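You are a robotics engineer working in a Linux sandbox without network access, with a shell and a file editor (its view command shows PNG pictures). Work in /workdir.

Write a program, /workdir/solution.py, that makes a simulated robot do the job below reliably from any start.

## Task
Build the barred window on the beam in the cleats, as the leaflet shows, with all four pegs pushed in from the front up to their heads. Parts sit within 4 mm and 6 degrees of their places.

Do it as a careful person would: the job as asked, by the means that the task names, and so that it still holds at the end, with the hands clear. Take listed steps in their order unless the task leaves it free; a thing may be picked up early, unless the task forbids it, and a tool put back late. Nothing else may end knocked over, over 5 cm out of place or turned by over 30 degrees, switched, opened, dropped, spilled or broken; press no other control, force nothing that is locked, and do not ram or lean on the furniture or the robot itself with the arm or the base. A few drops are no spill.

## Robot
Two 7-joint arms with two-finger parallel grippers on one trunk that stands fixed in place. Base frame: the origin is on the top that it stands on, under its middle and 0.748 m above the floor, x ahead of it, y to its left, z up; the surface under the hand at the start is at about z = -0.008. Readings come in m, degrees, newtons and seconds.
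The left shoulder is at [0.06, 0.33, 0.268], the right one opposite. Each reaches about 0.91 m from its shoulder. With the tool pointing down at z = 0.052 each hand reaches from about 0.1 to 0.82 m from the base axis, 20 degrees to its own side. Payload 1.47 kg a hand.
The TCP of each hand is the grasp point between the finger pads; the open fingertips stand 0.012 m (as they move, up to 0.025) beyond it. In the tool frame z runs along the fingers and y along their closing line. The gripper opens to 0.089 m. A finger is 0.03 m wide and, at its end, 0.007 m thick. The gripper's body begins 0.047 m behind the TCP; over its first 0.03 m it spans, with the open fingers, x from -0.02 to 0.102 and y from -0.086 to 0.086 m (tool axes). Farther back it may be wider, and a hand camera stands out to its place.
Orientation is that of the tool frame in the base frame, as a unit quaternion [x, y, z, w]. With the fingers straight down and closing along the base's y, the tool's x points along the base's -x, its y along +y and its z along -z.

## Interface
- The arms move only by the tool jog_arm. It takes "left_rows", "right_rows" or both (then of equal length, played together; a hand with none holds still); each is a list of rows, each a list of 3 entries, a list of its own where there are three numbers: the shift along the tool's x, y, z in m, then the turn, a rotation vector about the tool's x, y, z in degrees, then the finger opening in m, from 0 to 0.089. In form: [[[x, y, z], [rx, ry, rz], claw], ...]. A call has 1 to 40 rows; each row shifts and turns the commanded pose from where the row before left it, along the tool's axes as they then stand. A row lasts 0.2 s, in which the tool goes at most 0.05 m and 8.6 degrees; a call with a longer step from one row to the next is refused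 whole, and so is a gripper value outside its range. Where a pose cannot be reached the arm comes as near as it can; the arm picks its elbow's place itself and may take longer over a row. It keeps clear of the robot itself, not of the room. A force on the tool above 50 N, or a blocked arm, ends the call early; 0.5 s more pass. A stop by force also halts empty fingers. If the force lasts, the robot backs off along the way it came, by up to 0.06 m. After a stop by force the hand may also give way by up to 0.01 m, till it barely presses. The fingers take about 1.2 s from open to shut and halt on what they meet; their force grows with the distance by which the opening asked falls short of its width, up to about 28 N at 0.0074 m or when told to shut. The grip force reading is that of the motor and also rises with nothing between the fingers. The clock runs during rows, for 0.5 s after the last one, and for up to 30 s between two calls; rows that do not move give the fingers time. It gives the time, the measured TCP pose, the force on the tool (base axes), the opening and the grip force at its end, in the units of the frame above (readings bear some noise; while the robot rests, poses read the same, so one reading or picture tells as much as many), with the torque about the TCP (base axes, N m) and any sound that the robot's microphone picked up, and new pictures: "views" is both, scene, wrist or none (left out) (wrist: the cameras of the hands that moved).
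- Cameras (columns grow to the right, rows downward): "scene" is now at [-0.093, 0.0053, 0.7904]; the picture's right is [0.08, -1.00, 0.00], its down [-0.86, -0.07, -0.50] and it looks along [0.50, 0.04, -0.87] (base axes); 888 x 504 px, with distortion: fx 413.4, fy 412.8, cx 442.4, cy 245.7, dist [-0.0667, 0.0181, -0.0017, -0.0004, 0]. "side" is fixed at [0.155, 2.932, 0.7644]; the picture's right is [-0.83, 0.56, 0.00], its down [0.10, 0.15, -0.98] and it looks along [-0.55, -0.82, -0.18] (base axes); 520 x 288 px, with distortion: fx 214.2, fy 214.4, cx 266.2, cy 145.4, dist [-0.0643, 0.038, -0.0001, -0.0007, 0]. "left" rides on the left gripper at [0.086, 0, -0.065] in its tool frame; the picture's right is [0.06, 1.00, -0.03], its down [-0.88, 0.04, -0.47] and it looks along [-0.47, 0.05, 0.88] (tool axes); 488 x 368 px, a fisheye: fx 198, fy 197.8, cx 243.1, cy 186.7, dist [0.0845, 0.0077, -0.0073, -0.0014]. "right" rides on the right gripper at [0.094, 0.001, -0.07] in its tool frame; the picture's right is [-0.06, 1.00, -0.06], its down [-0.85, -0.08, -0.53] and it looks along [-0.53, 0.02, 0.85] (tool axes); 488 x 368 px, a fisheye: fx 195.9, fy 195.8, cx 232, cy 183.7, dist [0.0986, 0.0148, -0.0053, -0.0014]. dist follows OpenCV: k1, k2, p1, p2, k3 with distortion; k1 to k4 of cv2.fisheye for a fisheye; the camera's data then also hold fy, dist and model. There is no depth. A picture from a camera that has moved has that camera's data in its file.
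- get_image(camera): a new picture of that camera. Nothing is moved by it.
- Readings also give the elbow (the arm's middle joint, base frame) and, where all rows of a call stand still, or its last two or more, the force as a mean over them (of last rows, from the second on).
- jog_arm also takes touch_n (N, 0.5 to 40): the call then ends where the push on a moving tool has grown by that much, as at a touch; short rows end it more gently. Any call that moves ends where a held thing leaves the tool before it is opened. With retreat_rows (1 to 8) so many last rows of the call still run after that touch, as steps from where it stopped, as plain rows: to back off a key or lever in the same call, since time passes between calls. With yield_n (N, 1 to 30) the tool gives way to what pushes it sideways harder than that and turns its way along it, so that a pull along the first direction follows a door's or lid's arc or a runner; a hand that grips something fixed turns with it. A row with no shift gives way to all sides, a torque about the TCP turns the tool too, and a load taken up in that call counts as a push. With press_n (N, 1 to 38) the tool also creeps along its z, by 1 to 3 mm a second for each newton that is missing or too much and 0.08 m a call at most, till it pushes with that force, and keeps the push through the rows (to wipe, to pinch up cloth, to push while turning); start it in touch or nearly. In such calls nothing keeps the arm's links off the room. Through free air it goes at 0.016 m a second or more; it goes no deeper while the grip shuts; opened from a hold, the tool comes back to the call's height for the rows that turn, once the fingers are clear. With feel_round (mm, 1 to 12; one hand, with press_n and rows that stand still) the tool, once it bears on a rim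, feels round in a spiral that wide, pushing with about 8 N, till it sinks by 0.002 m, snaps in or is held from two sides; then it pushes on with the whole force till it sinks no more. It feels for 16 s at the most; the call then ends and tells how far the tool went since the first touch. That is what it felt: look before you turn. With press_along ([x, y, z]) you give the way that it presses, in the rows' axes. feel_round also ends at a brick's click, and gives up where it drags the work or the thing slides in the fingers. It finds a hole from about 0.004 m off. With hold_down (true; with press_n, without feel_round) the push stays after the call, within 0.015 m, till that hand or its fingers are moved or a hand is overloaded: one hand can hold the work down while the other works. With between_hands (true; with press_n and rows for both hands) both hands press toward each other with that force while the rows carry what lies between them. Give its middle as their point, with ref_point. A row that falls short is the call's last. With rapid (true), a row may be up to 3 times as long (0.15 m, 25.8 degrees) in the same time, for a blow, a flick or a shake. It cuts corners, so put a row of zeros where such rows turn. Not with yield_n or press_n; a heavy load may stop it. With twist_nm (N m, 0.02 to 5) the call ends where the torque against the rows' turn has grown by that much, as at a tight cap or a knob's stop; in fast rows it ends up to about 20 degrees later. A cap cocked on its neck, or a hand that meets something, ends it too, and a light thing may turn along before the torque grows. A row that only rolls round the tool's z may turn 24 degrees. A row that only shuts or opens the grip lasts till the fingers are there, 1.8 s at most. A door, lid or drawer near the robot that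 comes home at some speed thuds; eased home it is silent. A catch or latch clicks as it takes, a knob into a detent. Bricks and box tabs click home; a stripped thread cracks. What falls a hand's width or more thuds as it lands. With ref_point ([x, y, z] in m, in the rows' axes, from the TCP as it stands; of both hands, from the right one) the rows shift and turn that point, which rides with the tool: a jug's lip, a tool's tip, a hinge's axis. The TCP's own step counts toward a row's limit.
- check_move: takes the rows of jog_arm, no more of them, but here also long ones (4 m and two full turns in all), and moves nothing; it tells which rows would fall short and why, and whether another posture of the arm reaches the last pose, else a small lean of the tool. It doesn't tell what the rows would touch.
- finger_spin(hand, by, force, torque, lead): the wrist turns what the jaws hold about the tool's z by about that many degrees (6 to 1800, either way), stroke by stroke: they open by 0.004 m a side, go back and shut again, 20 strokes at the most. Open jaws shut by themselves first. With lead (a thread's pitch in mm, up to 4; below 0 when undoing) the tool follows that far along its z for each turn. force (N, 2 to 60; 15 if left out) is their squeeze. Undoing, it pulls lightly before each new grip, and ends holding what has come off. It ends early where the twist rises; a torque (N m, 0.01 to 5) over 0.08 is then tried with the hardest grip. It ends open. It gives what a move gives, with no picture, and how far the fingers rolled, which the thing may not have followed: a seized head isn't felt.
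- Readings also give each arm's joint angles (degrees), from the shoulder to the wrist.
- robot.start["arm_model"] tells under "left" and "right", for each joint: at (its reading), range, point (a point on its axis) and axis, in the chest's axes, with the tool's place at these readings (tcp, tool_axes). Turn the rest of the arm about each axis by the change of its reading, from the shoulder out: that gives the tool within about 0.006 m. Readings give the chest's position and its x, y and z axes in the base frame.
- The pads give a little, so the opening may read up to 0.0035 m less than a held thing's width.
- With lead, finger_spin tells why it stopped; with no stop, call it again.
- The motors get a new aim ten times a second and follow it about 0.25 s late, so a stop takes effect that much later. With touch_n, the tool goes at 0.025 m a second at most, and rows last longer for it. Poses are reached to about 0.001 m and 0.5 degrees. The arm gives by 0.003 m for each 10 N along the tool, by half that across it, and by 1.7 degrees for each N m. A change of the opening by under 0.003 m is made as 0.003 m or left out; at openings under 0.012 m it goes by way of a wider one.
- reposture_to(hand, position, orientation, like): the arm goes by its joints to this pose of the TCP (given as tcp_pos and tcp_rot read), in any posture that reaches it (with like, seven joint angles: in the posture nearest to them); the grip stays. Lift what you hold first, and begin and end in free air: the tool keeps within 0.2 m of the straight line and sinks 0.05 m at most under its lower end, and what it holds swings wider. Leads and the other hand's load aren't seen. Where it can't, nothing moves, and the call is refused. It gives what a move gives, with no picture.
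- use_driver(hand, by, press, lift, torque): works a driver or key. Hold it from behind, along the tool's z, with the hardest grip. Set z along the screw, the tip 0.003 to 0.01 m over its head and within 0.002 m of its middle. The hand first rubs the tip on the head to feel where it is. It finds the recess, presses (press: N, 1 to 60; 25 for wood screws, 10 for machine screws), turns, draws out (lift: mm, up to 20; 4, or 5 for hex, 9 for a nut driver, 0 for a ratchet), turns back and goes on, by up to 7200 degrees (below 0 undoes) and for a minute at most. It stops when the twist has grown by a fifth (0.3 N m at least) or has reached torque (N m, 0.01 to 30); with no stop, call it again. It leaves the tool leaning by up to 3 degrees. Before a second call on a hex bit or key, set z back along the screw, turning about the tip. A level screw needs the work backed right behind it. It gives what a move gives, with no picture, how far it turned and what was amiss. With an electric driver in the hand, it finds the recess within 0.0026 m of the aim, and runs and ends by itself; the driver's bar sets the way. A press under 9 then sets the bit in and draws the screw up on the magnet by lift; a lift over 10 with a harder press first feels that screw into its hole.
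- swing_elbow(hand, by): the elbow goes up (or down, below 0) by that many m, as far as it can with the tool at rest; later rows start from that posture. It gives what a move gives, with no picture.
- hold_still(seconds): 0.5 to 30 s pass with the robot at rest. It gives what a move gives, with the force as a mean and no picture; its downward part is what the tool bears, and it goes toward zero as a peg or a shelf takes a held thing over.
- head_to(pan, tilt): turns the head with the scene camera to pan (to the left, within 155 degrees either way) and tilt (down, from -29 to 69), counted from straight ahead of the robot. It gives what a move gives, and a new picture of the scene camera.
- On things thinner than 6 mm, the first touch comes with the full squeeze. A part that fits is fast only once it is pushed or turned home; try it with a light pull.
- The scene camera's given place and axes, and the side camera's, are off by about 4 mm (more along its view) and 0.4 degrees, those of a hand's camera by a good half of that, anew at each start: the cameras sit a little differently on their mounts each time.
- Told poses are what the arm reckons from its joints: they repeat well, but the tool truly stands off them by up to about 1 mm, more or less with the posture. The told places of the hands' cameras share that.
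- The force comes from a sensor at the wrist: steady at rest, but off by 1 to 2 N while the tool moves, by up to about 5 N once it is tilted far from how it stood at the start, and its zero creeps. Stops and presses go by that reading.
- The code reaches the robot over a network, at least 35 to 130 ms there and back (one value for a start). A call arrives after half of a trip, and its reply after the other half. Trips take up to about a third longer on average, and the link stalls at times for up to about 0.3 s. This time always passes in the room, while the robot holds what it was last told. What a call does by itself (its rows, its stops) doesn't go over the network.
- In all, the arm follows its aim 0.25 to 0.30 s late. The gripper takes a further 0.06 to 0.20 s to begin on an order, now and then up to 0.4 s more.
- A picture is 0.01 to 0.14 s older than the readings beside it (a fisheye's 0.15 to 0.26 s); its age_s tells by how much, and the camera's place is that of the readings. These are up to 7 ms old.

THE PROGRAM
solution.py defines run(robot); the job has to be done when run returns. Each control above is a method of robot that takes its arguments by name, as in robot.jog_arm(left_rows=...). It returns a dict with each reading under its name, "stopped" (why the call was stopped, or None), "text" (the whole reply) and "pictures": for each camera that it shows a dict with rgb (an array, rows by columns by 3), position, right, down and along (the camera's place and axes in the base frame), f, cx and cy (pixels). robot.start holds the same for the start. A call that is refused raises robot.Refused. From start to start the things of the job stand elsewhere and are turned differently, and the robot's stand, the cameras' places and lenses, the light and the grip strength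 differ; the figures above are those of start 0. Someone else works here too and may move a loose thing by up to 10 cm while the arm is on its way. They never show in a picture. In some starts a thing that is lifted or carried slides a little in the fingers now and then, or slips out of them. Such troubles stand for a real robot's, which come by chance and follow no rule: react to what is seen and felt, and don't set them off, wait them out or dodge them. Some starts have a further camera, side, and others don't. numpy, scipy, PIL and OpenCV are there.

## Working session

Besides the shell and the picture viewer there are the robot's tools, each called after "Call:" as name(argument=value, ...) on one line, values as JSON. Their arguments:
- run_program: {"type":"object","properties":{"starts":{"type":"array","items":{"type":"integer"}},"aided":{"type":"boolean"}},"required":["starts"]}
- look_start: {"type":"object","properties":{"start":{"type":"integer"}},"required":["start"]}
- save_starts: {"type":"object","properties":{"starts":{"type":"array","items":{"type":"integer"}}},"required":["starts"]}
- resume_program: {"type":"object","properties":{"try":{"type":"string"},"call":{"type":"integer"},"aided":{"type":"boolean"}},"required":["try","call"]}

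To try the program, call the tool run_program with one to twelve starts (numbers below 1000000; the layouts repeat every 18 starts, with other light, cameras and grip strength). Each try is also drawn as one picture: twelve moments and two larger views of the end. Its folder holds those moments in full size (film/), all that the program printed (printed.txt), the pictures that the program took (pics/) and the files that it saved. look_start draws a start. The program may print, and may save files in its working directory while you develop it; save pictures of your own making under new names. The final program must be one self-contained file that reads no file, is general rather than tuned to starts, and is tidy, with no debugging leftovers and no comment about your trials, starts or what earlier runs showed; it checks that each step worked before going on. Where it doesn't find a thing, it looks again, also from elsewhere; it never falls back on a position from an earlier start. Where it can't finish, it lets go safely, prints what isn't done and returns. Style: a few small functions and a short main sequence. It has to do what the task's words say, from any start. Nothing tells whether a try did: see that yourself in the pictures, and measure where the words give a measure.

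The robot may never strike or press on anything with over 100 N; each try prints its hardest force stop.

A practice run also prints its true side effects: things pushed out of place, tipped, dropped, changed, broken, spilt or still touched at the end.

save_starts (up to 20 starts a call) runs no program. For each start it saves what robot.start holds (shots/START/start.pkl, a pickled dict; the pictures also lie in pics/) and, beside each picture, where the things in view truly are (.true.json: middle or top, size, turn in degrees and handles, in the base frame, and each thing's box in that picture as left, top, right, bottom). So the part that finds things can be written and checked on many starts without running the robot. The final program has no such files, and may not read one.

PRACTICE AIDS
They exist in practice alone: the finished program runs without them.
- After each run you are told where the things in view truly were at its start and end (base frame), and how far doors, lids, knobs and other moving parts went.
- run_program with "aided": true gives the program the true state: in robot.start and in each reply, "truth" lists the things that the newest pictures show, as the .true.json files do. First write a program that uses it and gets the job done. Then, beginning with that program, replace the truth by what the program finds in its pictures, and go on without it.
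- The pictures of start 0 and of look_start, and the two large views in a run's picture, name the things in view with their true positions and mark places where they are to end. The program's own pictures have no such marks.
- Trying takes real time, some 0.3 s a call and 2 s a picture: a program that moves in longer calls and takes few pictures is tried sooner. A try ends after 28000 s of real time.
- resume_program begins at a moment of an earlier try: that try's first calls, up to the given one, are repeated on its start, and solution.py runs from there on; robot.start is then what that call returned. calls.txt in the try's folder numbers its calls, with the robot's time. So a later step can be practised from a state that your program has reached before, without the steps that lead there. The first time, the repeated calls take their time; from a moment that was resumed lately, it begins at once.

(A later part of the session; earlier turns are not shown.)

```bash
cd /workdir && cat src/i_work.py src/k_main.py
```

```text
# ---------------------------------------------------------------- handling a part

def delivery(arm, start, end, place):
    """Some postures that an arm passes on its way to a place, where it has the posture end."""
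    return np.vstack([np.linspace(start, arm.chain.shifted(end, (place.entry + place.hover) * place.out), 4), end])


def take(site, plan):
    """Looks at a part once more, grips it and lifts it."""
    arm, part, up = plan.arm, plan.part, stand_off(plan.part) * Z
    make_room(site, arm, np.vstack([plan.q_take, delivery(arm, arm.chain.shifted(plan.q_take, up), plan.q_give, plan.place)]))
    arm.grip(plan.grip.opening)
    travel(site, arm, pose(up) @ part.pose @ plan.take, plan.q_take)
    was = part.pose
    views = [site.view(arm)]
    score = confirm(part, views, site.parts(part), level(part, (3, 3, 0.5), (0.2, 0.2, 3)), reaches=FAR)
    log("take", part.kind, round(score, 2), ((part.pose - was)[:3, 3] * 1000).round(1), round(apart(was, part.pose)[1], 1)); dump(views, [part], "t")
    if score < (0.2 if part.kind in ("peg", "bar") else 0.3):
        site.lose(part, doubted=True)
        raise Trouble(f"a {part.kind} is no longer where it was")
    arm.glide(pose(up) @ part.pose @ plan.take)
    if not arm.feel(-up, 6, 0.004):
        arm.move(shift(z=0.001) @ arm.aim)
    if apart(arm.pose, part.pose @ plan.take)[0] < 0.005:
        arm.grip(0)
    if not -0.004 < arm.opening - plan.grip.width < 0.003:
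        arm.grip(plan.grip.opening)
        arm.feel(up, 10, 0.005)
        site.lose(part, doubted=True)
        raise Trouble(f"the fingers missed a {part.kind}")
    offset = (inverse(arm.pose) @ part.pose @ plan.take)[:3, 3]
    arm.load, arm.hold = part, pose(offset * (1, 0, 1)) @ inverse(plan.give)
    arm.glide(pose(up) @ arm.aim, step=0.012)


def let_go(arm, away):
    """Opens the fingers a little, draws them back and takes the hand away from its load. Gives that part."""
    part, arm.load = arm.load, None
    part.pose = arm.pose @ arm.hold
    arm.grip(min(arm.opening + LET_GO, WIDE))
    back = arm.aim @ shift(z=-0.013)
    arm.move(back, back, pose(away) @ back, step=0.012, rest=1)
    return part


def bring(site, arm, place, doubt=0.0):
    """Carries the load, as it is now held, to a little way outside a place. Gives the posture for letting go."""
    gives, other = SPINS[arm.load.kind] @ inverse(arm.hold), site.other(arm)
    _, postures, costs = rate_gives(Space(site, arm, site.obstacles()), place, gives, arm.opening)
    costs += 0.08 * np.abs(postures - arm.q).max(-1) + RANDOM.uniform(0, doubt, costs.shape)
    for i, j in best_few(costs, postures):
        with suppress(NoWay):
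            arm.hold, coming = inverse(gives[i]), delivery(arm, arm.q, postures[i, j], place)
            if ball_gaps(arm.balls(coming), other.balls(other.q[None])).min() < 0.12:
                with suppress(NoWay):
                    stand_aside(site, other, coming)
            travel(site, arm, pose((place.entry + place.hover) * place.out) @ place.seat @ gives[i], postures[i, j])
            return postures[i, j]
    raise NoWay(f"the {arm.load.kind} can't be brought to its place as it is held")


def set_down(site, arm, place):
    bring(site, arm, place)
    arm.feel(-(place.hover + 0.01) * Z, 4, 0.002)
    return let_go(arm, stand_off(arm.load) * Z)


def put_aside(site, arm):
    """Sets the load down wherever there is room for it, as flat as the hand allows."""
    tools = turn(Y, np.arange(90, 271, 2))
    rests, hands = tools @ arm.hold, tools[:, None] @ arm.hand(arm.opening + LET_GO)
    feet = np.minimum(carry(rests, arm.load.corners)[..., 2].min(1), carry(hands, CORNERS)[..., 2].min((1, 2)) - 0.002)
    heights = carry(rests, arm.load.corners)[..., 2].mean(1) - feet + 0.005 * tools[:, 2, 2]
    for rest in rests[np.argsort(heights)[[0, 3, 8, 15, 25]], :3, :3]:
        for spot in free_spots(site, arm.load, pose(rotation=rest))[:15]:
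            with suppress(NoWay):
                return site.lose(set_down(site, arm, Place(spot, leeway=0.02)))
    raise NoWay(f"there is no room to set a {arm.load.kind} down")


# ---------------------------------------------------------------- fitting a part in

def unslid(arm, holds):
    """The holds; those of a bar without any slide along it, which pictures hardly show."""
    slides = ((inverse(holds) - inverse(arm.hold)) @ shift(z=0.01))[..., 2:3, 3]
    return holds @ pose(slides * Z * (arm.load.kind == "bar"))


def possible(site, arm, holds):
    """Those of the holds in which the load is between the pads and reaches into no other part."""
    pads = shift(z=fingertip(arm.opening)) @ box((-0.014, 0.014), (-0.001, 0.001), (-0.04, 0))[None]
    loads = holds[:, None] @ arm.load.solids
    return holds[(clearance(loads, pads, 0.001) < 0) & (clearance(arm.pose @ loads, site.solids(), 0.0) > -0.004)]


def slid_holds(site, arm, hold, views):
    """The likeliest ways in which the load may have slid or turned between the fingers."""
    holds = hold[None]
    for children, scatter in ((6000, 1), (80, 0.25), (80, 0.1)):
        steps = RANDOM.normal(0, scatter, (len(holds), children, 6)) * spread((10, 0, 13), (0, 14, 0))
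        brood = (twist(steps * RANDOM.choice([0.1, 1], steps.shape)) @ holds[:, None]).reshape(-1, 4, 4)
        brood = np.vstack([hold[None], possible(site, arm, unslid(arm, brood))])
        holds = brood[np.argsort(-sum(view.scores(arm.load.edges[::2], arm.pose @ brood, 0) for view in views))]
        holds = holds[np.sort(np.unique(np.floor(holds[:, (0, 2), 3] / 0.008), axis=0, return_index=True)[1])[:25]]
    return [hold, *holds[:4]]


def play(site, part):
    """A built-in part's freedom to sway about the bottom beam."""
    foot = pose(part.centre * (1, 1, 0) + site.point(0, 0, 0.03) * Z, site.beam.pose[:3, :3])
    return foot, {"beam": spread(0, 0), "top beam": spread(1, 0.3)}.get(part.kind, spread((0.3, 0.3, 0.5), 0.5))


def fit_beside(site, part, freedom, mates, views, evidence=0):
    """Fits a part together with the bottom beam and its mates. Gives its support and the mates as seen."""
    seen = [mate.moved(mate.pose) for mate in (site.beam, *mates)]
    free = [(part, *freedom)] + [(mate, *play(site, mate)) for mate in seen]
    return fit(free, views, site.parts(part, site.beam, *mates), FAR, sway=2.5, evidence=evidence)[0], seen[1:]


def sight_in(site, arm, place):
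    """Sees with both hands' cameras how the load is held. Gives the seat, shifted to where its mates' tops are."""
    def trial(guess):
        load, freedom = arm.load.moved(arm.pose @ guess), (arm.pose, spread((3, 1, 3), (0.7, 4, 0.7)))
        support, mates = fit_beside(site, load, freedom, place.mates, views, evidence)
        slid = np.abs(carry(load.pose - expected.pose, load.corners)).max()
        return support - min(0.1, 8 * slid), inverse(arm.pose) @ load.pose, mates

    views, hold, expected = [site.view(arm), site.view(site.other(arm))], arm.hold, arm.load.moved(arm.pose @ arm.hold)
    evidence = sum(len(view.match(expected, view.eye, expected.cores(), 1)[0]) for view in views)
    for _ in range(2):
        support, hold, mates = best(map(trial, slid_holds(site, arm, hold, views)))
    mouth = shift(*place.seat[:2, 3], site.point(0, 0, 0.21)[2])
    drifts = [(mate.pose @ inverse(was.pose) @ mouth - mouth)[:3, 3] for mate, was in zip(mates, place.mates)]
    note(site, views, [arm.load.moved(arm.pose @ hold), site.beam, *mates], arm, arm.load.moved(arm.pose @ hold), support, [], np.array(drifts or [0 * Z]))
    if support < 0.28:
        raise Trouble(f"the {arm.load.kind} can't be made out in the hand")
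    arm.hold = unslid(arm, hold)
    return pose(np.mean(drifts or [0 * Z], 0)) @ place.seat


def feel_length(arm, place):
    """Finds how far a bar has slid along itself, by touching the beam beside its hole with it."""
    on_beam = place.seat @ shift(y=np.copysign(0.016, -place.seat[:3, 1] @ arm.pose[:3, 2]), z=place.entry)
    arm.glide(shift(z=place.hover) @ on_beam @ inverse(arm.hold), rest=1)
    if not arm.feel(-(place.hover + 0.03) * Z, 4, 0.002):
        log("length", round(1000 * (inverse(arm.pose @ arm.hold) @ on_beam)[2, 3], 1))
        arm.hold = arm.hold @ shift(z=(inverse(arm.pose @ arm.hold) @ on_beam)[2, 3])
    arm.glide(shift(z=0.008) @ arm.aim)


def watch(site, arm, place, posture):
    """Takes the other hand's camera to where it sees the load meet its place, across the first camera's view."""
    length = np.ptp(arm.load.corners @ place.seat[:3, :3].T @ place.out)
    points = place.mouth + np.outer((0.01, 0, place.hover, place.hover + 0.3 * length), place.out)
    across = unit(np.cross(place.out, place.mouth - (arm.aim @ arm.mount)[:3, 3]))
    aim_camera(site, site.other(arm), points, 0.11 + 0.7 * arm.load.corners.max(), np.outer(SIDES, across) - 0.3 * Z,
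               posture[None])


def line_up(site, arm, place, aside):
    """Brings the load in line with its place, or a little aside, just outside it.

    Gives the tool's pose for letting go, or None if the load has slid too far for the hand to stay where it is.
    """
    tool = place.seat @ inverse(arm.hold)
    for look in range(3):
        seat = pose(aside) @ sight_in(site, arm, place)
        if arm.load.kind == "peg":  # it may stay a little rolled
            seat = seat @ turn(Y, np.clip(np.degrees(rotvec(inverse(seat) @ arm.pose @ arm.hold)[1]), -4.5, 4.5))
        before, tool = tool, seat @ inverse(arm.hold)
        if np.any(np.greater(apart(before, tool), (0.015, 5))):
            return None
        if arm.load.kind == "bar" and not look:
            feel_length(arm, place)
        give, space = inverse(arm.hold), Space(site, arm, site.obstacles())
        releases, _, costs = rate_gives(space, place._replace(seat=seat), give[None], arm.opening)
        if np.isinf(costs).all():
            return None
        outside = pose((place.entry + 0.008) * place.out) @ seat
        distance, degrees = apart(arm.pose @ arm.hold, outside)
        arm.glide(outside @ give, rest=2)
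        if distance < 0.004 and degrees < 2:
            break
    return pose(releases[0] * place.out) @ seat @ give


def slide_in(arm, place, goal, force):
    """Pushes the load in toward the tool's goal. Tells whether it is far enough in to be let go."""
    arm.push(((goal - arm.pose)[:3, 3] @ place.out - 0.001) * place.out, force,
             STRAP_TORQUE if arm.load.kind == "strap" else np.inf)
    out = (arm.pose @ arm.hold - place.seat)[:3, 3] @ place.out
    log("out", round(out * 1000, 1), "of", round(place.entry * 1000), "goal", round((goal @ arm.hold - place.seat)[:3, 3] @ place.out * 1000), force)
    return out < place.leeway + SLACK


def put_in(site, arm, place):
    """Carries the load to its place and fits it in under the eye of the other hand."""
    for attempt in range(5):
        posture = bring(site, arm, place, 0.2 * attempt)
        try:
            watch(site, arm, place, posture)
        except NoWay:
            log("NO WATCHER")
            if attempt < 2:
                arm.refused = np.vstack([arm.refused, posture])
                continue
        goal = line_up(site, arm, place, np.cross(place.out, RANDOM.normal(0, 0.0004 * attempt, 3)))
        if goal is not None:
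            outside = arm.aim
            if slide_in(arm, place, goal, FORCES[arm.load.kind] + attempt):
                return site.lose(let_go(arm, stand_off(arm.load) * place.out))
            arm.glide(outside, step=0.008)
    raise Trouble(f"a {arm.load.kind} would not go in")


def press_home(site, part, place, force):
    """Pushes a part the rest of its way with the tips of shut fingers, with about that force at most."""
    spin, tilt, roll = np.array(list(product(range(0, 360, 10), (10, 30, 45, 60, 70, 76), range(0, 360, 90)))).T
    outward = pose(rotation=Rotation.align_vectors(place.out, Z)[0].as_matrix())
    turned = outward @ turn(Z, spin) @ turn(Y, 180 - tilt) @ turn(Z, roll)
    tips = carry(turned, CORNERS * (0.014, 0.006, 0) + (fingertip(0) - 0.003) * Z)
    leading = (tips @ place.out < (tips @ place.out).min(1, keepdims=True) + 1e-4)[..., None]
    face = place.seat[:3, 3] + (part.corners @ place.seat[:3, :3].T @ place.out).max() * place.out
    homes = pose(face - tips.mean(1, where=leading)) @ turned
    run_up = ((part.centre - place.seat[:3, 3]) @ place.out + 0.012) * place.out
    choices = []
    for arm in site.arms:
        postures, costs = Space(site, arm, site.obstacles()).rate(homes, arm.hand(0), 0.003, pose(run_up) @ homes)
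        costs += (tilt[:, None] / 80) ** 2 + RANDOM.uniform(0, 0.2, costs.shape)
        choices += [(costs[i, j], arm, pose(run_up) @ homes[i], postures[i, j]) for i, j in best_few(costs, postures)]
    for cost, arm, goal, posture in sorted(choices, key=lambda choice: choice[0]):
        with suppress(NoWay):
            log("PUSH", arm.name, round(cost, 1), (inverse(site.beam.pose) @ goal)[:3, (0, 2)].T.round(2))
            make_room(site, arm, posture[None])
            arm.grip(0)
            travel(site, arm, goal, posture, part.boxes())
            arm.push(-run_up - 0.016 * place.out, force)
            return arm.glide(goal, step=0.01)
    raise NoWay(f"the {part.kind} can't be pushed home")


# ---------------------------------------------------------------- the job

Step = namedtuple("Step", "kind x z entry leeway reach")  # reach: how far off the part's mates stand
STEPS = [*(Step("post", side * POST_X, 0.115, 0.03, 0, 0) for side in SIDES),
         *(Step("bar", x, 0.115, 0.021, 0, 0) for x in BAR_X[::-1]),
         *(Step("collar", x, 0.062, 0.171, 0.138, 0.02) for x in BAR_X[[0, -1]]),
         Step("strap", 0, 0.087, 0.127, 0.088, 0.13),
         *(Step("collar", x, 0.112, 0.121, 0.088, 0.02) for x in BAR_X[[0, -1]]),
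         Step("strap", 0, 0.137, 0.077, 0.038, 0.13),
         Step("top beam", 0, 0.21, 0.03, 0, 0.2),
         *(Step("peg", side * POST_X, z, 0.048, 0.033, z) for z, side in product((0.024, 0.206), SIDES))]


def place_of(site, step):
    """Pegs come from the front, all else from above."""
    y, out, kinds = (-0.033, -site.beam.pose[:3, 1], ["top beam"]) if step.kind == "peg" else (0, Z, ["bar", "post"])
    mates = [part for part in site.built
             if part.kind in kinds and np.linalg.norm((part.centre - site.point(step.x, 0))[:2]) < step.reach]
    part, entry = Part(step.kind, site.at(step.x, y, step.z), site.beam.scale), step.entry * site.beam.scale
    mouth = part.centre + (entry + ((carry(part.pose, part.corners) - part.centre) @ out).min()) * out
    return Place(part.pose, out, entry, step.leeway * part.scale, mates, {"peg": 0.009, "bar": 0.042}.get(part.kind, 0.032), mouth)


def follow_board(site, views):
    """Sees whether a push has slid the board, and if so, notes where all that is on it has gone."""
    def trial(back):
        beam = site.beam.moved(site.at(0, back, 0))
        return fit([(beam, *level(beam, (6, 6, 0), (0, 0, 2)))], views, site.parts(site.beam), (9, *FAR))[0] - back, beam

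    support, beam = best(map(trial, (0, 0.007, 0.014)))
    slid = beam.pose @ inverse(site.beam.pose)
    log("BOARD", round(support, 2), ((inverse(site.beam.pose) @ beam.pose)[:2, 3] * 1000).round(1), round(apart(slid, UPRIGHT)[1], 2))
    if support > 0.45 and np.abs(carry(beam.pose - site.beam.pose, beam.corners)).max() > 0.0025:
        for part in site.parts() + site.lost:
            part.pose = slid @ part.pose


def seen_out(site, part, place, views):
    """How far the views show a part to stand out of its seat; None where they don't show it on its way in."""
    def trial(out):
        guess = part.moved(pose(out * place.out) @ place.seat)
        return fit_beside(site, guess, level(guess, 2, 1.5), (), views)[0], guess.pose

    support, seen = best(map(trial, [0] if part.kind == "bar" else np.arange(0, place.entry, 0.004)))
    log("SEEN", part.kind, round(support, 2), views and ((inverse(place.seat) @ seen)[:3, 3] * 1000).round(1), views and np.degrees(rotvec(inverse(place.seat) @ seen)).round(1)); dump(views, [part.moved(seen), site.beam], "c")
    if support < 0.42 or np.linalg.norm(np.cross((seen - place.seat)[:3, 3], place.out)) > 0.005:
        return None
    part.pose = seen
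    return (seen - place.seat)[:3, 3] @ place.out


def bring_home(site, part, step):
    """Looks whether a part is in its place, and pushes it in where it stands out. Tells whether it is home."""
    for force in (15, 20, 26, None):
        views, place = [], place_of(site, step)
        site.keep_out = swept(place.seat @ part.solids, (place.leeway + SLACK) * place.out)
        for arm, side in zip(site.arms, SIDES):
            views += look_at(site, arm, place.seat[:3, 3], 0.15 + 0.5 * part.corners.max(),
                             (-0.6 * side, 1, -0.7), (-0.6 * side, -1, -0.7))
        if not views:
            raise NoWay(f"the {part.kind} can't be looked at")
        if part.kind == "peg":
            follow_board(site, views)
        place = place_of(site, step)
        out = seen_out(site, part, place, views)
        if out is None:
            return False
        site.keep_out = NO_BOXES
        if out < 0.0025 or part.kind == "bar":  # a bar that stands upright in its hole has dropped home
            site.lost.remove(part)
            site.built.append(part.moved(place.seat))
            return True
        if force:
            press_home(site, part, place, force)
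    raise Trouble(f"a {part.kind} won't go home")


def plan_clearing(site, part, doubt):
    """A plan to move a part that is in the way to where it can be fetched in its turn, or None."""
    step = next(step for step in STEPS[::-1] if step.kind == part.kind)
    return plan_stopover(site, part, place_of(site, step), doubt, set())


def carry_out(site, plan):
    logplan(site, plan)
    take(site, plan)
    (put_in if plan.place.entry else set_down)(site, plan.arm, plan.place)


def free_up(site, parts, doubt):
    """Takes away a loose part that hems in one of these, which then have to be looked for again."""
    neighbours = [other for other, part in product(site.loose, parts)
                  if other not in parts and clearance(other.boxes()[None], part.boxes())[0] < 0.015]
    plan = cheapest((plan_clearing(site, other, doubt) for other in neighbours), np.inf)
    if plan:
        carry_out(site, plan)
    for part in parts:
        site.lose(part, doubted=not plan)


def build_in(site, step, doubt):
    """One move toward having a part in its place. Tells whether it is in."""
    kind = step.kind
    for part in [part for part in site.lost[::-1] if part.kind == kind]:
        if np.linalg.norm((part.centre - site.point(step.x, 0))[:2]) < 0.1 and bring_home(site, part, step):
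            return True
        look_for(site, part)
    place, hopeless = place_of(site, step), set()
    parts = sorted((part for part in site.loose if part.kind == kind),
                   key=lambda part: np.linalg.norm(part.centre - place.seat[:3, 3]))
    plan = cheapest((plan_move(site, part, part.pose, place, doubt, hopeless) for part in parts), 2 + doubt)
    if not plan or plan.cost > 4 + 2 * doubt:
        stopover = cheapest((plan_stopover(site, part, place, doubt, hopeless) for part in parts), np.inf)
        plan = cheapest([plan, stopover], 0)
    if not plan:
        free_up(site, parts, doubt)
        raise Trouble(f"no {kind} can be gripped")
    carry_out(site, plan)
    return False


def clear_top_beam(site, doubt):
    """One move toward having the top beam where the bars won't hem it in. Tells whether it is there."""
    for part in [part for part in site.lost if part.kind == "top beam"]:
        look_for(site, part)
    for part in site.loose:
        if part.kind == "top beam" and clearance(part.cores()[None], site.frame @ WORK_SPACE)[0] < 0:
            plan = plan_clearing(site, part, doubt)
            if not plan:
                raise Trouble("there is no room for the top beam")
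            carry_out(site, plan)
            return False
    return True


def empty_hands(site):
    """Sets down what a hand still holds, and notes what it has lost."""
    site.keep_out = NO_BOXES
    for arm in site.arms:
        if arm.load:
            arm.grip(0)
            if arm.opening > 0.004:
                put_aside(site, arm)
                continue
            arm.load.pose = arm.pose @ arm.hold
            site.lose(arm.load)
            arm.load = None


def persist(site, move, *arguments):
    """Repeats a move till it tells that it is done, choosing more freely after each trouble."""
    troubles = 0
    for arm in site.arms:
        arm.refused = NO_POSTURES
    for _ in range(20):
        try:
            empty_hands(site)
            if move(site, *arguments, min(0.3 * troubles, 1.5)):
                return save(site)
        except Trouble as trouble:
            troubles += 1
            log("TROUBLE", trouble)
    raise Trouble("gave up")


def run(robot):
    site = Site(robot)
    if not restore(site):
        survey(site)
        save(site)
    done = len(site.built)
    for step in STEPS[done:]:
        if step.kind == "bar":
            persist(site, clear_top_beam)
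        persist(site, build_in, step)
    for arm in site.arms:
        make_room(site, arm)
```

```bash
cd /workdir && cat tmp/fake.py tmp/p1.py tmp/why.py dev/hook.py dev/resume.sh
```

```text
# a kinematic stand-in for the robot
exec(open('/workdir/dev/replay.py').read())
LAY={i:'021_start%d'%(36+i) for i in range(11)}; LAY.update({11:'025_start11',12:'014_start30',13:'014_start31',**{i:'025_start%d'%i for i in range(16,18)},14:'028_start50',15:'028_start51',4:'028_start58'})
EV=[]
def log(*a):
    if a[0] in('TROUBLE','NOWAY','NO WATCHER') or VERB: EV.append(' '.join(map(str,a[:99 if VERB else 2])).replace('TROUBLE ','!'))
    if a[0]=='goto' and float(a[2].split()[1])>5: EV.append('poorview%s'%a[2].split()[1])
VERB=0
def ok(arm,trail):
    sp=Space(SITE,arm,MAST,SITE.other(arm).q[None]); g=sp.arm_gaps(trail); return g.min()>min(-0.002,g[0]-0.001)
def _move(arm,*way,**k):
    t=arm.chain.follow(arm.q,[arm.aim,*way])
    if t is None or not ok(arm,t): EV.append('STOP'); return False
    arm.q=arm.chain.solve(t[-1:],way[-1],4)[0][0]; arm.aim=arm.pose=way[-1]; return True
def _would(arm,way):
    t=arm.chain.follow(arm.q,[arm.aim,*way]); r=t is not None and ok(arm,t)
    if not r: EV.append('x')
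    return r
def _rep(arm,q):
    if not ok(arm,np.linspace(arm.q,q,20)): EV.append('r'); return False
    arm.q=q; arm.aim=arm.pose=arm.chain.forward(q[None])[0][0]; return True
def _grip(arm,o): arm.opening=o if o or not (arm.load or getattr(arm,'taking',0)) else arm.width
def _push(arm,by,f,t=0): arm.move(pose(by*(1 if arm.load else 0.3))@arm.aim); arm.pushed=True
Arm.move,Arm.would_reach,Arm.reposture,Arm.grip,Arm.push=_move,_would,_rep,_grip,_push
Site.view=lambda s,a:None
confirm=lambda *a,**k:0.8
sight_in=lambda site,arm,place:place.seat
follow_board=lambda *a:None
_take,_press=take,press_home
def take(site,p):
    EV.append('%s%.1f(%.0f,%.0f%s)%s'%(p.arm.name[0].upper(),p.cost,lean(-(p.part.pose@p.take)[:3,2]),lean(-(p.place.seat@p.give)[:3,2]),',g%.1f'%p.grip.penalty if p.grip.penalty>1 else '','' if p.place.entry else 'stop'))
    p.arm.width=p.grip.width; p.arm.taking=1
    try: _take(site,p)
    finally: p.arm.taking=0
def press_home(site,part,place,f): _press(site,part,place,f); part.pose=place.seat
seen_out=lambda site,part,place,views:((part.pose-place.seat)[:3,3]@place.out if part.kind=='peg' else 0) if np.linalg.norm(np.cross((part.pose-place.seat)[:3,3],place.out))<0.005 else None
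def look_for(site,p):
    if p.kind=='peg': p.pose=shift(*p.centre[:2],ground(p.centre,site.frame@FLOORS)+.0076)@turn(Z,np.degrees(np.arctan2(-p.pose[0,1],p.pose[1,1])))
    site.lost.remove(p); site.loose.append(p); site.keep_out=NO_BOXES
save=lambda s:None
feel_length=lambda *a:None
_sd=set_down
def set_down(site,arm,place):
    p=_sd(site,arm,place); p.pose=place.seat; return p
_eh=empty_hands
def empty_hands(site):
    if sum(e[0]=="!" for e in EV)>2: raise TimeoutError
    _eh(site)
def start_site(l,upto=0):
    global SITE
    r=LAY.get(l,l); SITE=site=site_at(r,int(sorted(glob.glob('/workdir/runs/%s/state_*'%r))[0][-8:-4]))
    if r=='025_start11': site.loose.append(Part('post',site.at(.318,.083,.105),site.beam.scale))
    while missing(site,'peg'): site.loose.append(Part('peg',site.at(.045*missing(site,'peg')-.11,-.098,.008),site.beam.scale))
    for step in STEPS[:upto]:
        p=[p for p in site.loose if p.kind==step.kind][0]; site.loose.remove(p); site.built.append(p.moved(place_of(site,step).seat))
    return site
if __name__=='__main__':
  for l in sys.argv[1:]:
    K0=int(os.environ.get('K',0)); site=start_site(int(l) if l.isdigit() else l,K0); t=time.time(); out='%s n=%d:'%(l,len(site.loose))
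    for k,step in enumerate(STEPS[K0:],K0):
        EV.clear()
        try:
            if step.kind=='bar': persist(site,clear_top_beam)
            persist(site,build_in,step)
        except (Trouble,TimeoutError):
            EV[:]=EV[:8]+['FAIL']
            for a in site.arms: a.load=None
            p=([p for p in site.loose if p.kind==step.kind] or [None])[0]
            if p: site.loose.remove(p)
            site.built.append(Part(step.kind,place_of(site,step).seat,site.beam.scale))
        if len(EV)>1+(k==2) or not re.match(r'[LR][012]\.',EV[-1]) or 'g' in EV[-1]: out+=' | %d%s '%(k,step.kind[:2])+' '.join(EV)
        if os.environ.get('V'): print(k,EV[:12],round(time.time()-t),flush=True)
    print(re.sub(r'[ xr]{6,}',lambda m:'~%d '%m[0].count('x'),out.replace(' x','x').replace('NOWAY left','NL').replace('NOWAY right','NR')),'%.0fs'%(time.time()-t),flush=True)
__name__='x'
exec(open('/workdir/tmp/fake.py').read()); exec(open('/workdir/tmp/why.py').read())
_tr=travel
def travel(site,arm,goal,posture,*a):
    try: _tr(site,arm,goal,posture,*a)
    except NoWay:
        if sys._getframe(1).f_code.co_name!='go_to_best':
            print(l,len(site.built),sys._getframe(1).f_code.co_name,arm.name); why(site,arm,goal,posture); raise TimeoutError
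        raise
for l,k in eval(sys.argv[1]):
    site=start_site(l,k); EV.clear()
    with suppress(TimeoutError):
        if k==2: persist(site,clear_top_beam)
        else:
            for step in STEPS[k:]: persist(site,build_in,step)
def why(site,arm,goal,posture):
    space=Space(site,arm,site.obstacles(),site.other(arm).q[None]); riding=arm.riding()
    if arm.load: riding=np.vstack([riding,pose(-0.02*goal[2,:3])@arm.hold@arm.load.solids])
    f=lambda *a:print(' '.join(' '.join(map(str,a)).split()).replace('0.','.').replace('. ',' '))
    f('from',np.degrees(arm.q).round(),arm.aim[:3,3].round(2),'to',np.degrees(posture).round(),goal[:3,3].round(2),'other',np.degrees(site.other(arm).q[:4]).round(),site.other(arm).aim[:3,3].round(2))
    for height in (0,0.1,0.18,0.26,0.33,0.44):
        ends,q,reached=raised(arm,np.array([arm.aim,goal]),np.array([arm.q,posture]),height,0)
        swing=np.linspace(*q,int(np.abs(q[1]-q[0]).max()/0.4)+2)
        way=[arm.aim,ends[0],*arm.chain.forward(swing)[0][1:-1],ends[1],goal]; D=densify(way,0.012,5)
        gaps=space.hand_gaps(D,riding); k=gaps.argmin(); j=clearance(space.boxes[:,None],D[k]@riding).argmin(); i=clearance((D[k]@riding)[:,None],space.boxes).argmin()
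        t=arm.chain.follow(arm.q,way); r=None if t is None else space.arm_gaps(t)
        f(' ',height,'' if reached else 'UNREACHED','gap %.0f (%.0f,%.0f) at %d/%d'%(1000*gaps.min(),1000*gaps[0],1000*gaps[-1],k,len(gaps)),'hand',i,'vs',space.boxes[j,:3,3].round(2),'room',None if t is None else '%.0f at %d/%d'%(1000*r.min(),r.argmin(),len(r)))


# ================= dev hook (not part of the final program)
import pickle, time, traceback, sys
np.set_printoptions(precision=4, suppress=True, linewidth=200)
_LOG = open("log.txt", "w", buffering=1)
_S = {"n": 0, "t": 0.0, "site": None, "truth": {}}
def log(*a): print(" ".join(" ".join(map(str, ("[%d %.0fs]" % (_S["n"], _S["t"]), *a))).split()).replace("[ ", "[").replace(" ]", "]"), file=_LOG)
class _Spy:
    def __init__(s, r): s.r = r; s.start = r.start; s.Refused = r.Refused
    def __getattr__(s, name):
        f = getattr(s.r, name)
        def call(**k):
            try: d = f(**k)
            except s.r.Refused as e:
                log("  rep REFUSED", str(e)[:160]); raise
            _S["n"] += 1; _S["t"] = d.get("time_s", _S["t"]); _S["last"] = d
            if _S["t"] - _S.setdefault("tp", _S["t"]) > globals().get("LIMIT", 700): raise RuntimeError("no progress")
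            for p in d.get("pictures", {}).values(): p["n"] = _S["n"]
            if d.get("truth"): _S["truth"][_S["n"]] = d["truth"]
            h = "left" if "left_rows" in k or "left" in (k.get("hand"), k.get("camera")) else "right"
            known = ('left_', 'right_', 'time_s', 'chest', 'head pan', 'left joints allow', 'right joints allow', 'truth', 'stops so far')
            extra = [l[:260] for l in d["text"].split("\n") if not l.startswith(known)]
            opts = {a: (np.round(b, 3).tolist() if isinstance(b, (list, float)) else b) for a, b in k.items() if not a.endswith("rows") and a not in ("hand", "camera", "position", "orientation", "like")}
            if name == "check_move":
                if "fall short" in " ".join(d) or _S["n"] < 5: log("  check", h, extra)
            elif name == "get_image": log("  pic", h)
            else:
                T = pose(d[h + "_tcp_pos"], Rotation.from_quat(d[h + "_tcp_rot"]).as_matrix())
                site = _S["site"]
                W = site.beam.pose if site and site.beam else np.eye(4)
                T = inverse(W) @ T; G = inverse(W) @ _S.get("goal", W)
                extra = [e for e in extra if not e.startswith("stopped in row")]
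                log("  " + name[:3], h, len(k.get(h + "_rows", [])), opts or "", "p", (T[:3, 3] * 1000).round(1), "t%.0f" % lean(-T[:3, 2]), "e", ((T - G)[:3, 3] * 1000).round(1), np.degrees(rotvec(T @ inverse(G))).round(1), "F", (np.array(d[h + "_wrist_force"]) @ W[:3, :3]).round(1),
                    "M", (np.array(d[h + "_wrist_torque"]) @ W[:3, :3]).round(2), "w %.1f" % (1000 * d[h + "_opening"]), "q", np.round(d[h + "_joint angles"]).astype(int), (d["stopped"] or "").replace("the force on the tool changed by as much as was asked; the commanded pose now lies on the row's line, as far along as the tool got", "TOUCH"), extra or "")
            return d
        return call
def _vdump(v): return dict(picture=v.picture, arm=v.arm.name, hands=v.hands, err=v.arm.camera_error)
_Site_init = Site.__init__
def _init(self, robot): _Site_init(self, robot); _S["site"] = self
Site.__init__ = _init
RESUME = globals().get("RESUME")
def _pd(ps): return [(p.kind, p.pose.tolist(), float(p.scale)) for p in ps]
def save(site):
    _S["tp"] = _S["t"]
    st = dict(leaflet=site.leaflet.tolist(), beam=_pd([site.beam]), loose=_pd(site.loose), built=_pd(site.built), err=[a.camera_error.tolist() for a in site.arms], mount=[a.mount.tolist() for a in site.arms],
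              model=_S.setdefault("model", site.arms[0].robot.start.get("arm_model")))
    pickle.dump(st, open("state_%04d.pkl" % _S["n"], "wb")); log("SAVED", len(site.built))
def restore(site):
    if not RESUME: return False
    mk = lambda l: [Part(k, np.array(p), s) for k, p, s in l]
    site.beam, site.loose, site.built, site.keep_out = mk(RESUME["beam"])[0], mk(RESUME["loose"]), mk(RESUME["built"]), NO_BOXES
    site.leaflet = np.array(RESUME["leaflet"])
    for a, e, m in zip(site.arms, RESUME["err"], RESUME["mount"]): a.camera_error, a.mount = np.array(e), np.array(m)
    return True
def logplan(site, p):
    W = inverse(site.beam.pose)
    log("PLAN", p.part.kind, p.arm.name, "cost %.1f" % p.cost, "from", (W @ p.part.pose)[:3, 3].round(3), "to", (W @ p.place.seat)[:3, 3].round(3), "tilts %.0f %.0f" % (lean(-(p.part.pose @ p.take)[:3, 2]), lean(-(p.place.seat @ p.give)[:3, 2])),
        "toolx", (W @ p.place.seat @ p.give)[:3, 0].round(1), np.degrees(p.q_take).round(), np.degrees(p.q_give).round())
def dump(views, parts, tag="v"):
    vs = [dict(_vdump(v), picture=dict(v.picture, rgb=cv2.imencode(".png", v.picture["rgb"])[1])) for v in views]
    site = _S["site"]
    pickle.dump(dict(views=vs, parts=_pd(parts), all=_pd(site.parts()), tools={a.name: (a.pose, a.hold if a.load else None) for a in site.arms}), open("%s_%04d.pkl" % (tag, _S["n"]), "wb"))
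def note(site, views, parts, arm, load, trials, supports, drift):
    D = inverse(arm.pose) @ load.pose @ inverse(arm.hold)
    log("sight", load.kind, np.round(trials, 2), np.round(supports[1:], 2), "dhold", (D[:3, 3] * 1000).round(1), np.degrees(rotvec(D)).round(1), "drift", (drift @ site.beam.pose[:3, :3] * 1000).round(1))
    dump(views, parts)
def _wrap(name):
    f = getattr(Arm, name)
    def g(self, *a, **k):
        _S["goal"] = a[-1] if name == "move" else self.chain.forward(a[0][None])[0][0]
        return f(self, *a, **k)
    setattr(Arm, name, g)
_wrap("move"); _wrap("reposture")
_run = run
def run(robot):
    t0 = time.time(); c0 = time.process_time()
    spy = _Spy(robot)
    if RESUME:
        _S["n"] = RESUME["n"]
        spy.start = dict(spy.hold_still(seconds=0.5), arm_model=RESUME["model"], pictures={n: spy.get_image(camera=n)["pictures"][n] for n in ("left", "right")})
    try: _run(spy)
    except Exception: log(traceback.format_exc()); print(traceback.format_exc()[-200:])
    print("built", len(_S["site"].built), "calls %d robot %.0fs real %.0fs cpu %.0fs" % (_S["n"], _S["t"], time.time() - t0, time.process_time() - c0))
    if _S["truth"]: pickle.dump(_S["truth"], open("truth.pkl", "wb"))
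#!/bin/sh
# resume.sh RUN CALL [extra files] : builds solution.py with the state saved at that call
cd /workdir; R=$1; N=$2; shift; shift
python -c "
import pickle,glob,json,pprint
d=pickle.load(open(glob.glob('runs/$R*/state_%04d.pkl'%$N)[0],'rb')); d['n']=$N
print('\nRESUME =',pprint.pformat(json.loads(json.dumps(d,default=lambda a:a.tolist())),width=200,compact=True))" > tmp/state.py && dev/build.sh "$@" tmp/state.py dev/hook.py && (cd tmp; python ../solution.py)
```

```bash
cd /workdir && export OMP_NUM_THREADS=1; (timeout 550 python tmp/p1.py "[(4,15),(9,15)]" > tmp/o1.txt 2>&1 & timeout 550 python tmp/p1.py "[(7,15),(17,15)]" > tmp/o2.txt 2>&1; wait); cat tmp/o1.txt tmp/o2.txt
```

```text
4 15 bring left
from [ 58 -15 -17 174 112 37 -159.] [.21 .07 .07] to [ -27 4 1 158 47 64 -163.] [.25 .3 .05] other [-19 -34 -1 124.] [ .34 -.43 .37]
0 gap -39 (12,-5) at 17/26 hand 7 vs [.34 .26 .11] room -1 at 5/11
.1 gap -43 (16,-5) at 20/33 hand 7 vs [.34 .26 .11] room 2 at 1/12
.18 UNREACHED gap -19 (16,-5) at 26/44 hand 7 vs [.31 .11 .2 ] room None
.26 gap -17 (16,-5) at 31/58 hand 15 vs [.31 .11 .2 ] room None
.33 gap -5 (16,-5) at 68/69 hand 14 vs [ .35 .11 -.02] room None
.44 gap -5 (16,-5) at 85/86 hand 14 vs [ .35 .11 -.02] room None
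9 16 bring right
from [-31 -55  145 9 82 136.] [ .29 -.42 .33] to [-18 -24 -2 177 19 18 129.] [ .29 -.42 .06] other [ 4 -34 -2 124.] [.36 .33 .37]
0 gap -25 (30,-4) at 10/30 hand 13 vs [ .35 -.24 .22] room None
.1 gap -18 (30,-4) at 9/26 hand 13 vs [ .35 -.24 .22] room -6 at 8/9
.18 gap -4 (30,-4) at 25/26 hand 14 vs [ .38 -.23 -.02] room None
.26 gap -4 (30,-4) at 23/24 hand 14 vs [ .38 -.23 -.02] room None
.33 gap -4 (30,-4) at 24/25 hand 14 vs [ .38 -.23 -.02] room -6 at 8/9
.44 gap -4 (30,-4) at 42/43 hand 14 vs [ .38 -.23 -.02] room -6 at 12/13
7 16 press_home right
from [ 15 -34 -35 106 -28 163 -172.] [ .17 -.22 .49] to [ 66 6 1 167 -49 66 -167.] [ .2 -.29 .04] other [-4 -11  106.] [.38 .6 .37]
0 gap -3 (30,5) at 17/49 hand 1 vs [-.07  .47] room 10 at 14/16
.1 gap 5 (30,5) at 44/45 hand 8 vs [ .34 -.16 -.02] room 11 at 15/16
.18 gap 5 (30,5) at 41/42 hand 8 vs [ .34 -.16 -.02] room 10 at 10/14
.26 gap 5 (30,5) at 41/42 hand 8 vs [ .34 -.16 -.02] room 9 at 9/13
.33 gap 5 (30,5) at 41/42 hand 8 vs [ .34 -.16 -.02] room 8 at 8/12
.44 gap 5 (30,5) at 42/43 hand 8 vs [ .34 -.16 -.02] room 8 at 9/13
17 15 bring left
from [ -2 3 -44 166 -119 -62 -23.] [.23 .3 .07] to [ -55 12 7 143 29 72 -164.] [.25 .42 .05] other [- 14  77.] [ .6 -.33 .37]
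0 gap -65 (8,-5) at 19/56 hand 8 vs [ .32 .24 -.04] room 20 at 0/20
.1 gap -55 (16,-5) at 43/64 hand 15 vs [ .32 .24 -.04] room 19 at 1/20
.18 gap -46 (17,-5) at 20/95 hand 7 vs [.32 .24 .2 ] room None
.26 gap -9 (17,-5) at 21/121 hand 14 vs [.32 .24 .2 ] room None
.33 gap -5 (17,-5) at 139/140 hand 14 vs [ .36 .24 -.02] room None
.44 gap -5 (17,-5) at 168/169 hand 14 vs [ .36 .24 -.02] room None
```

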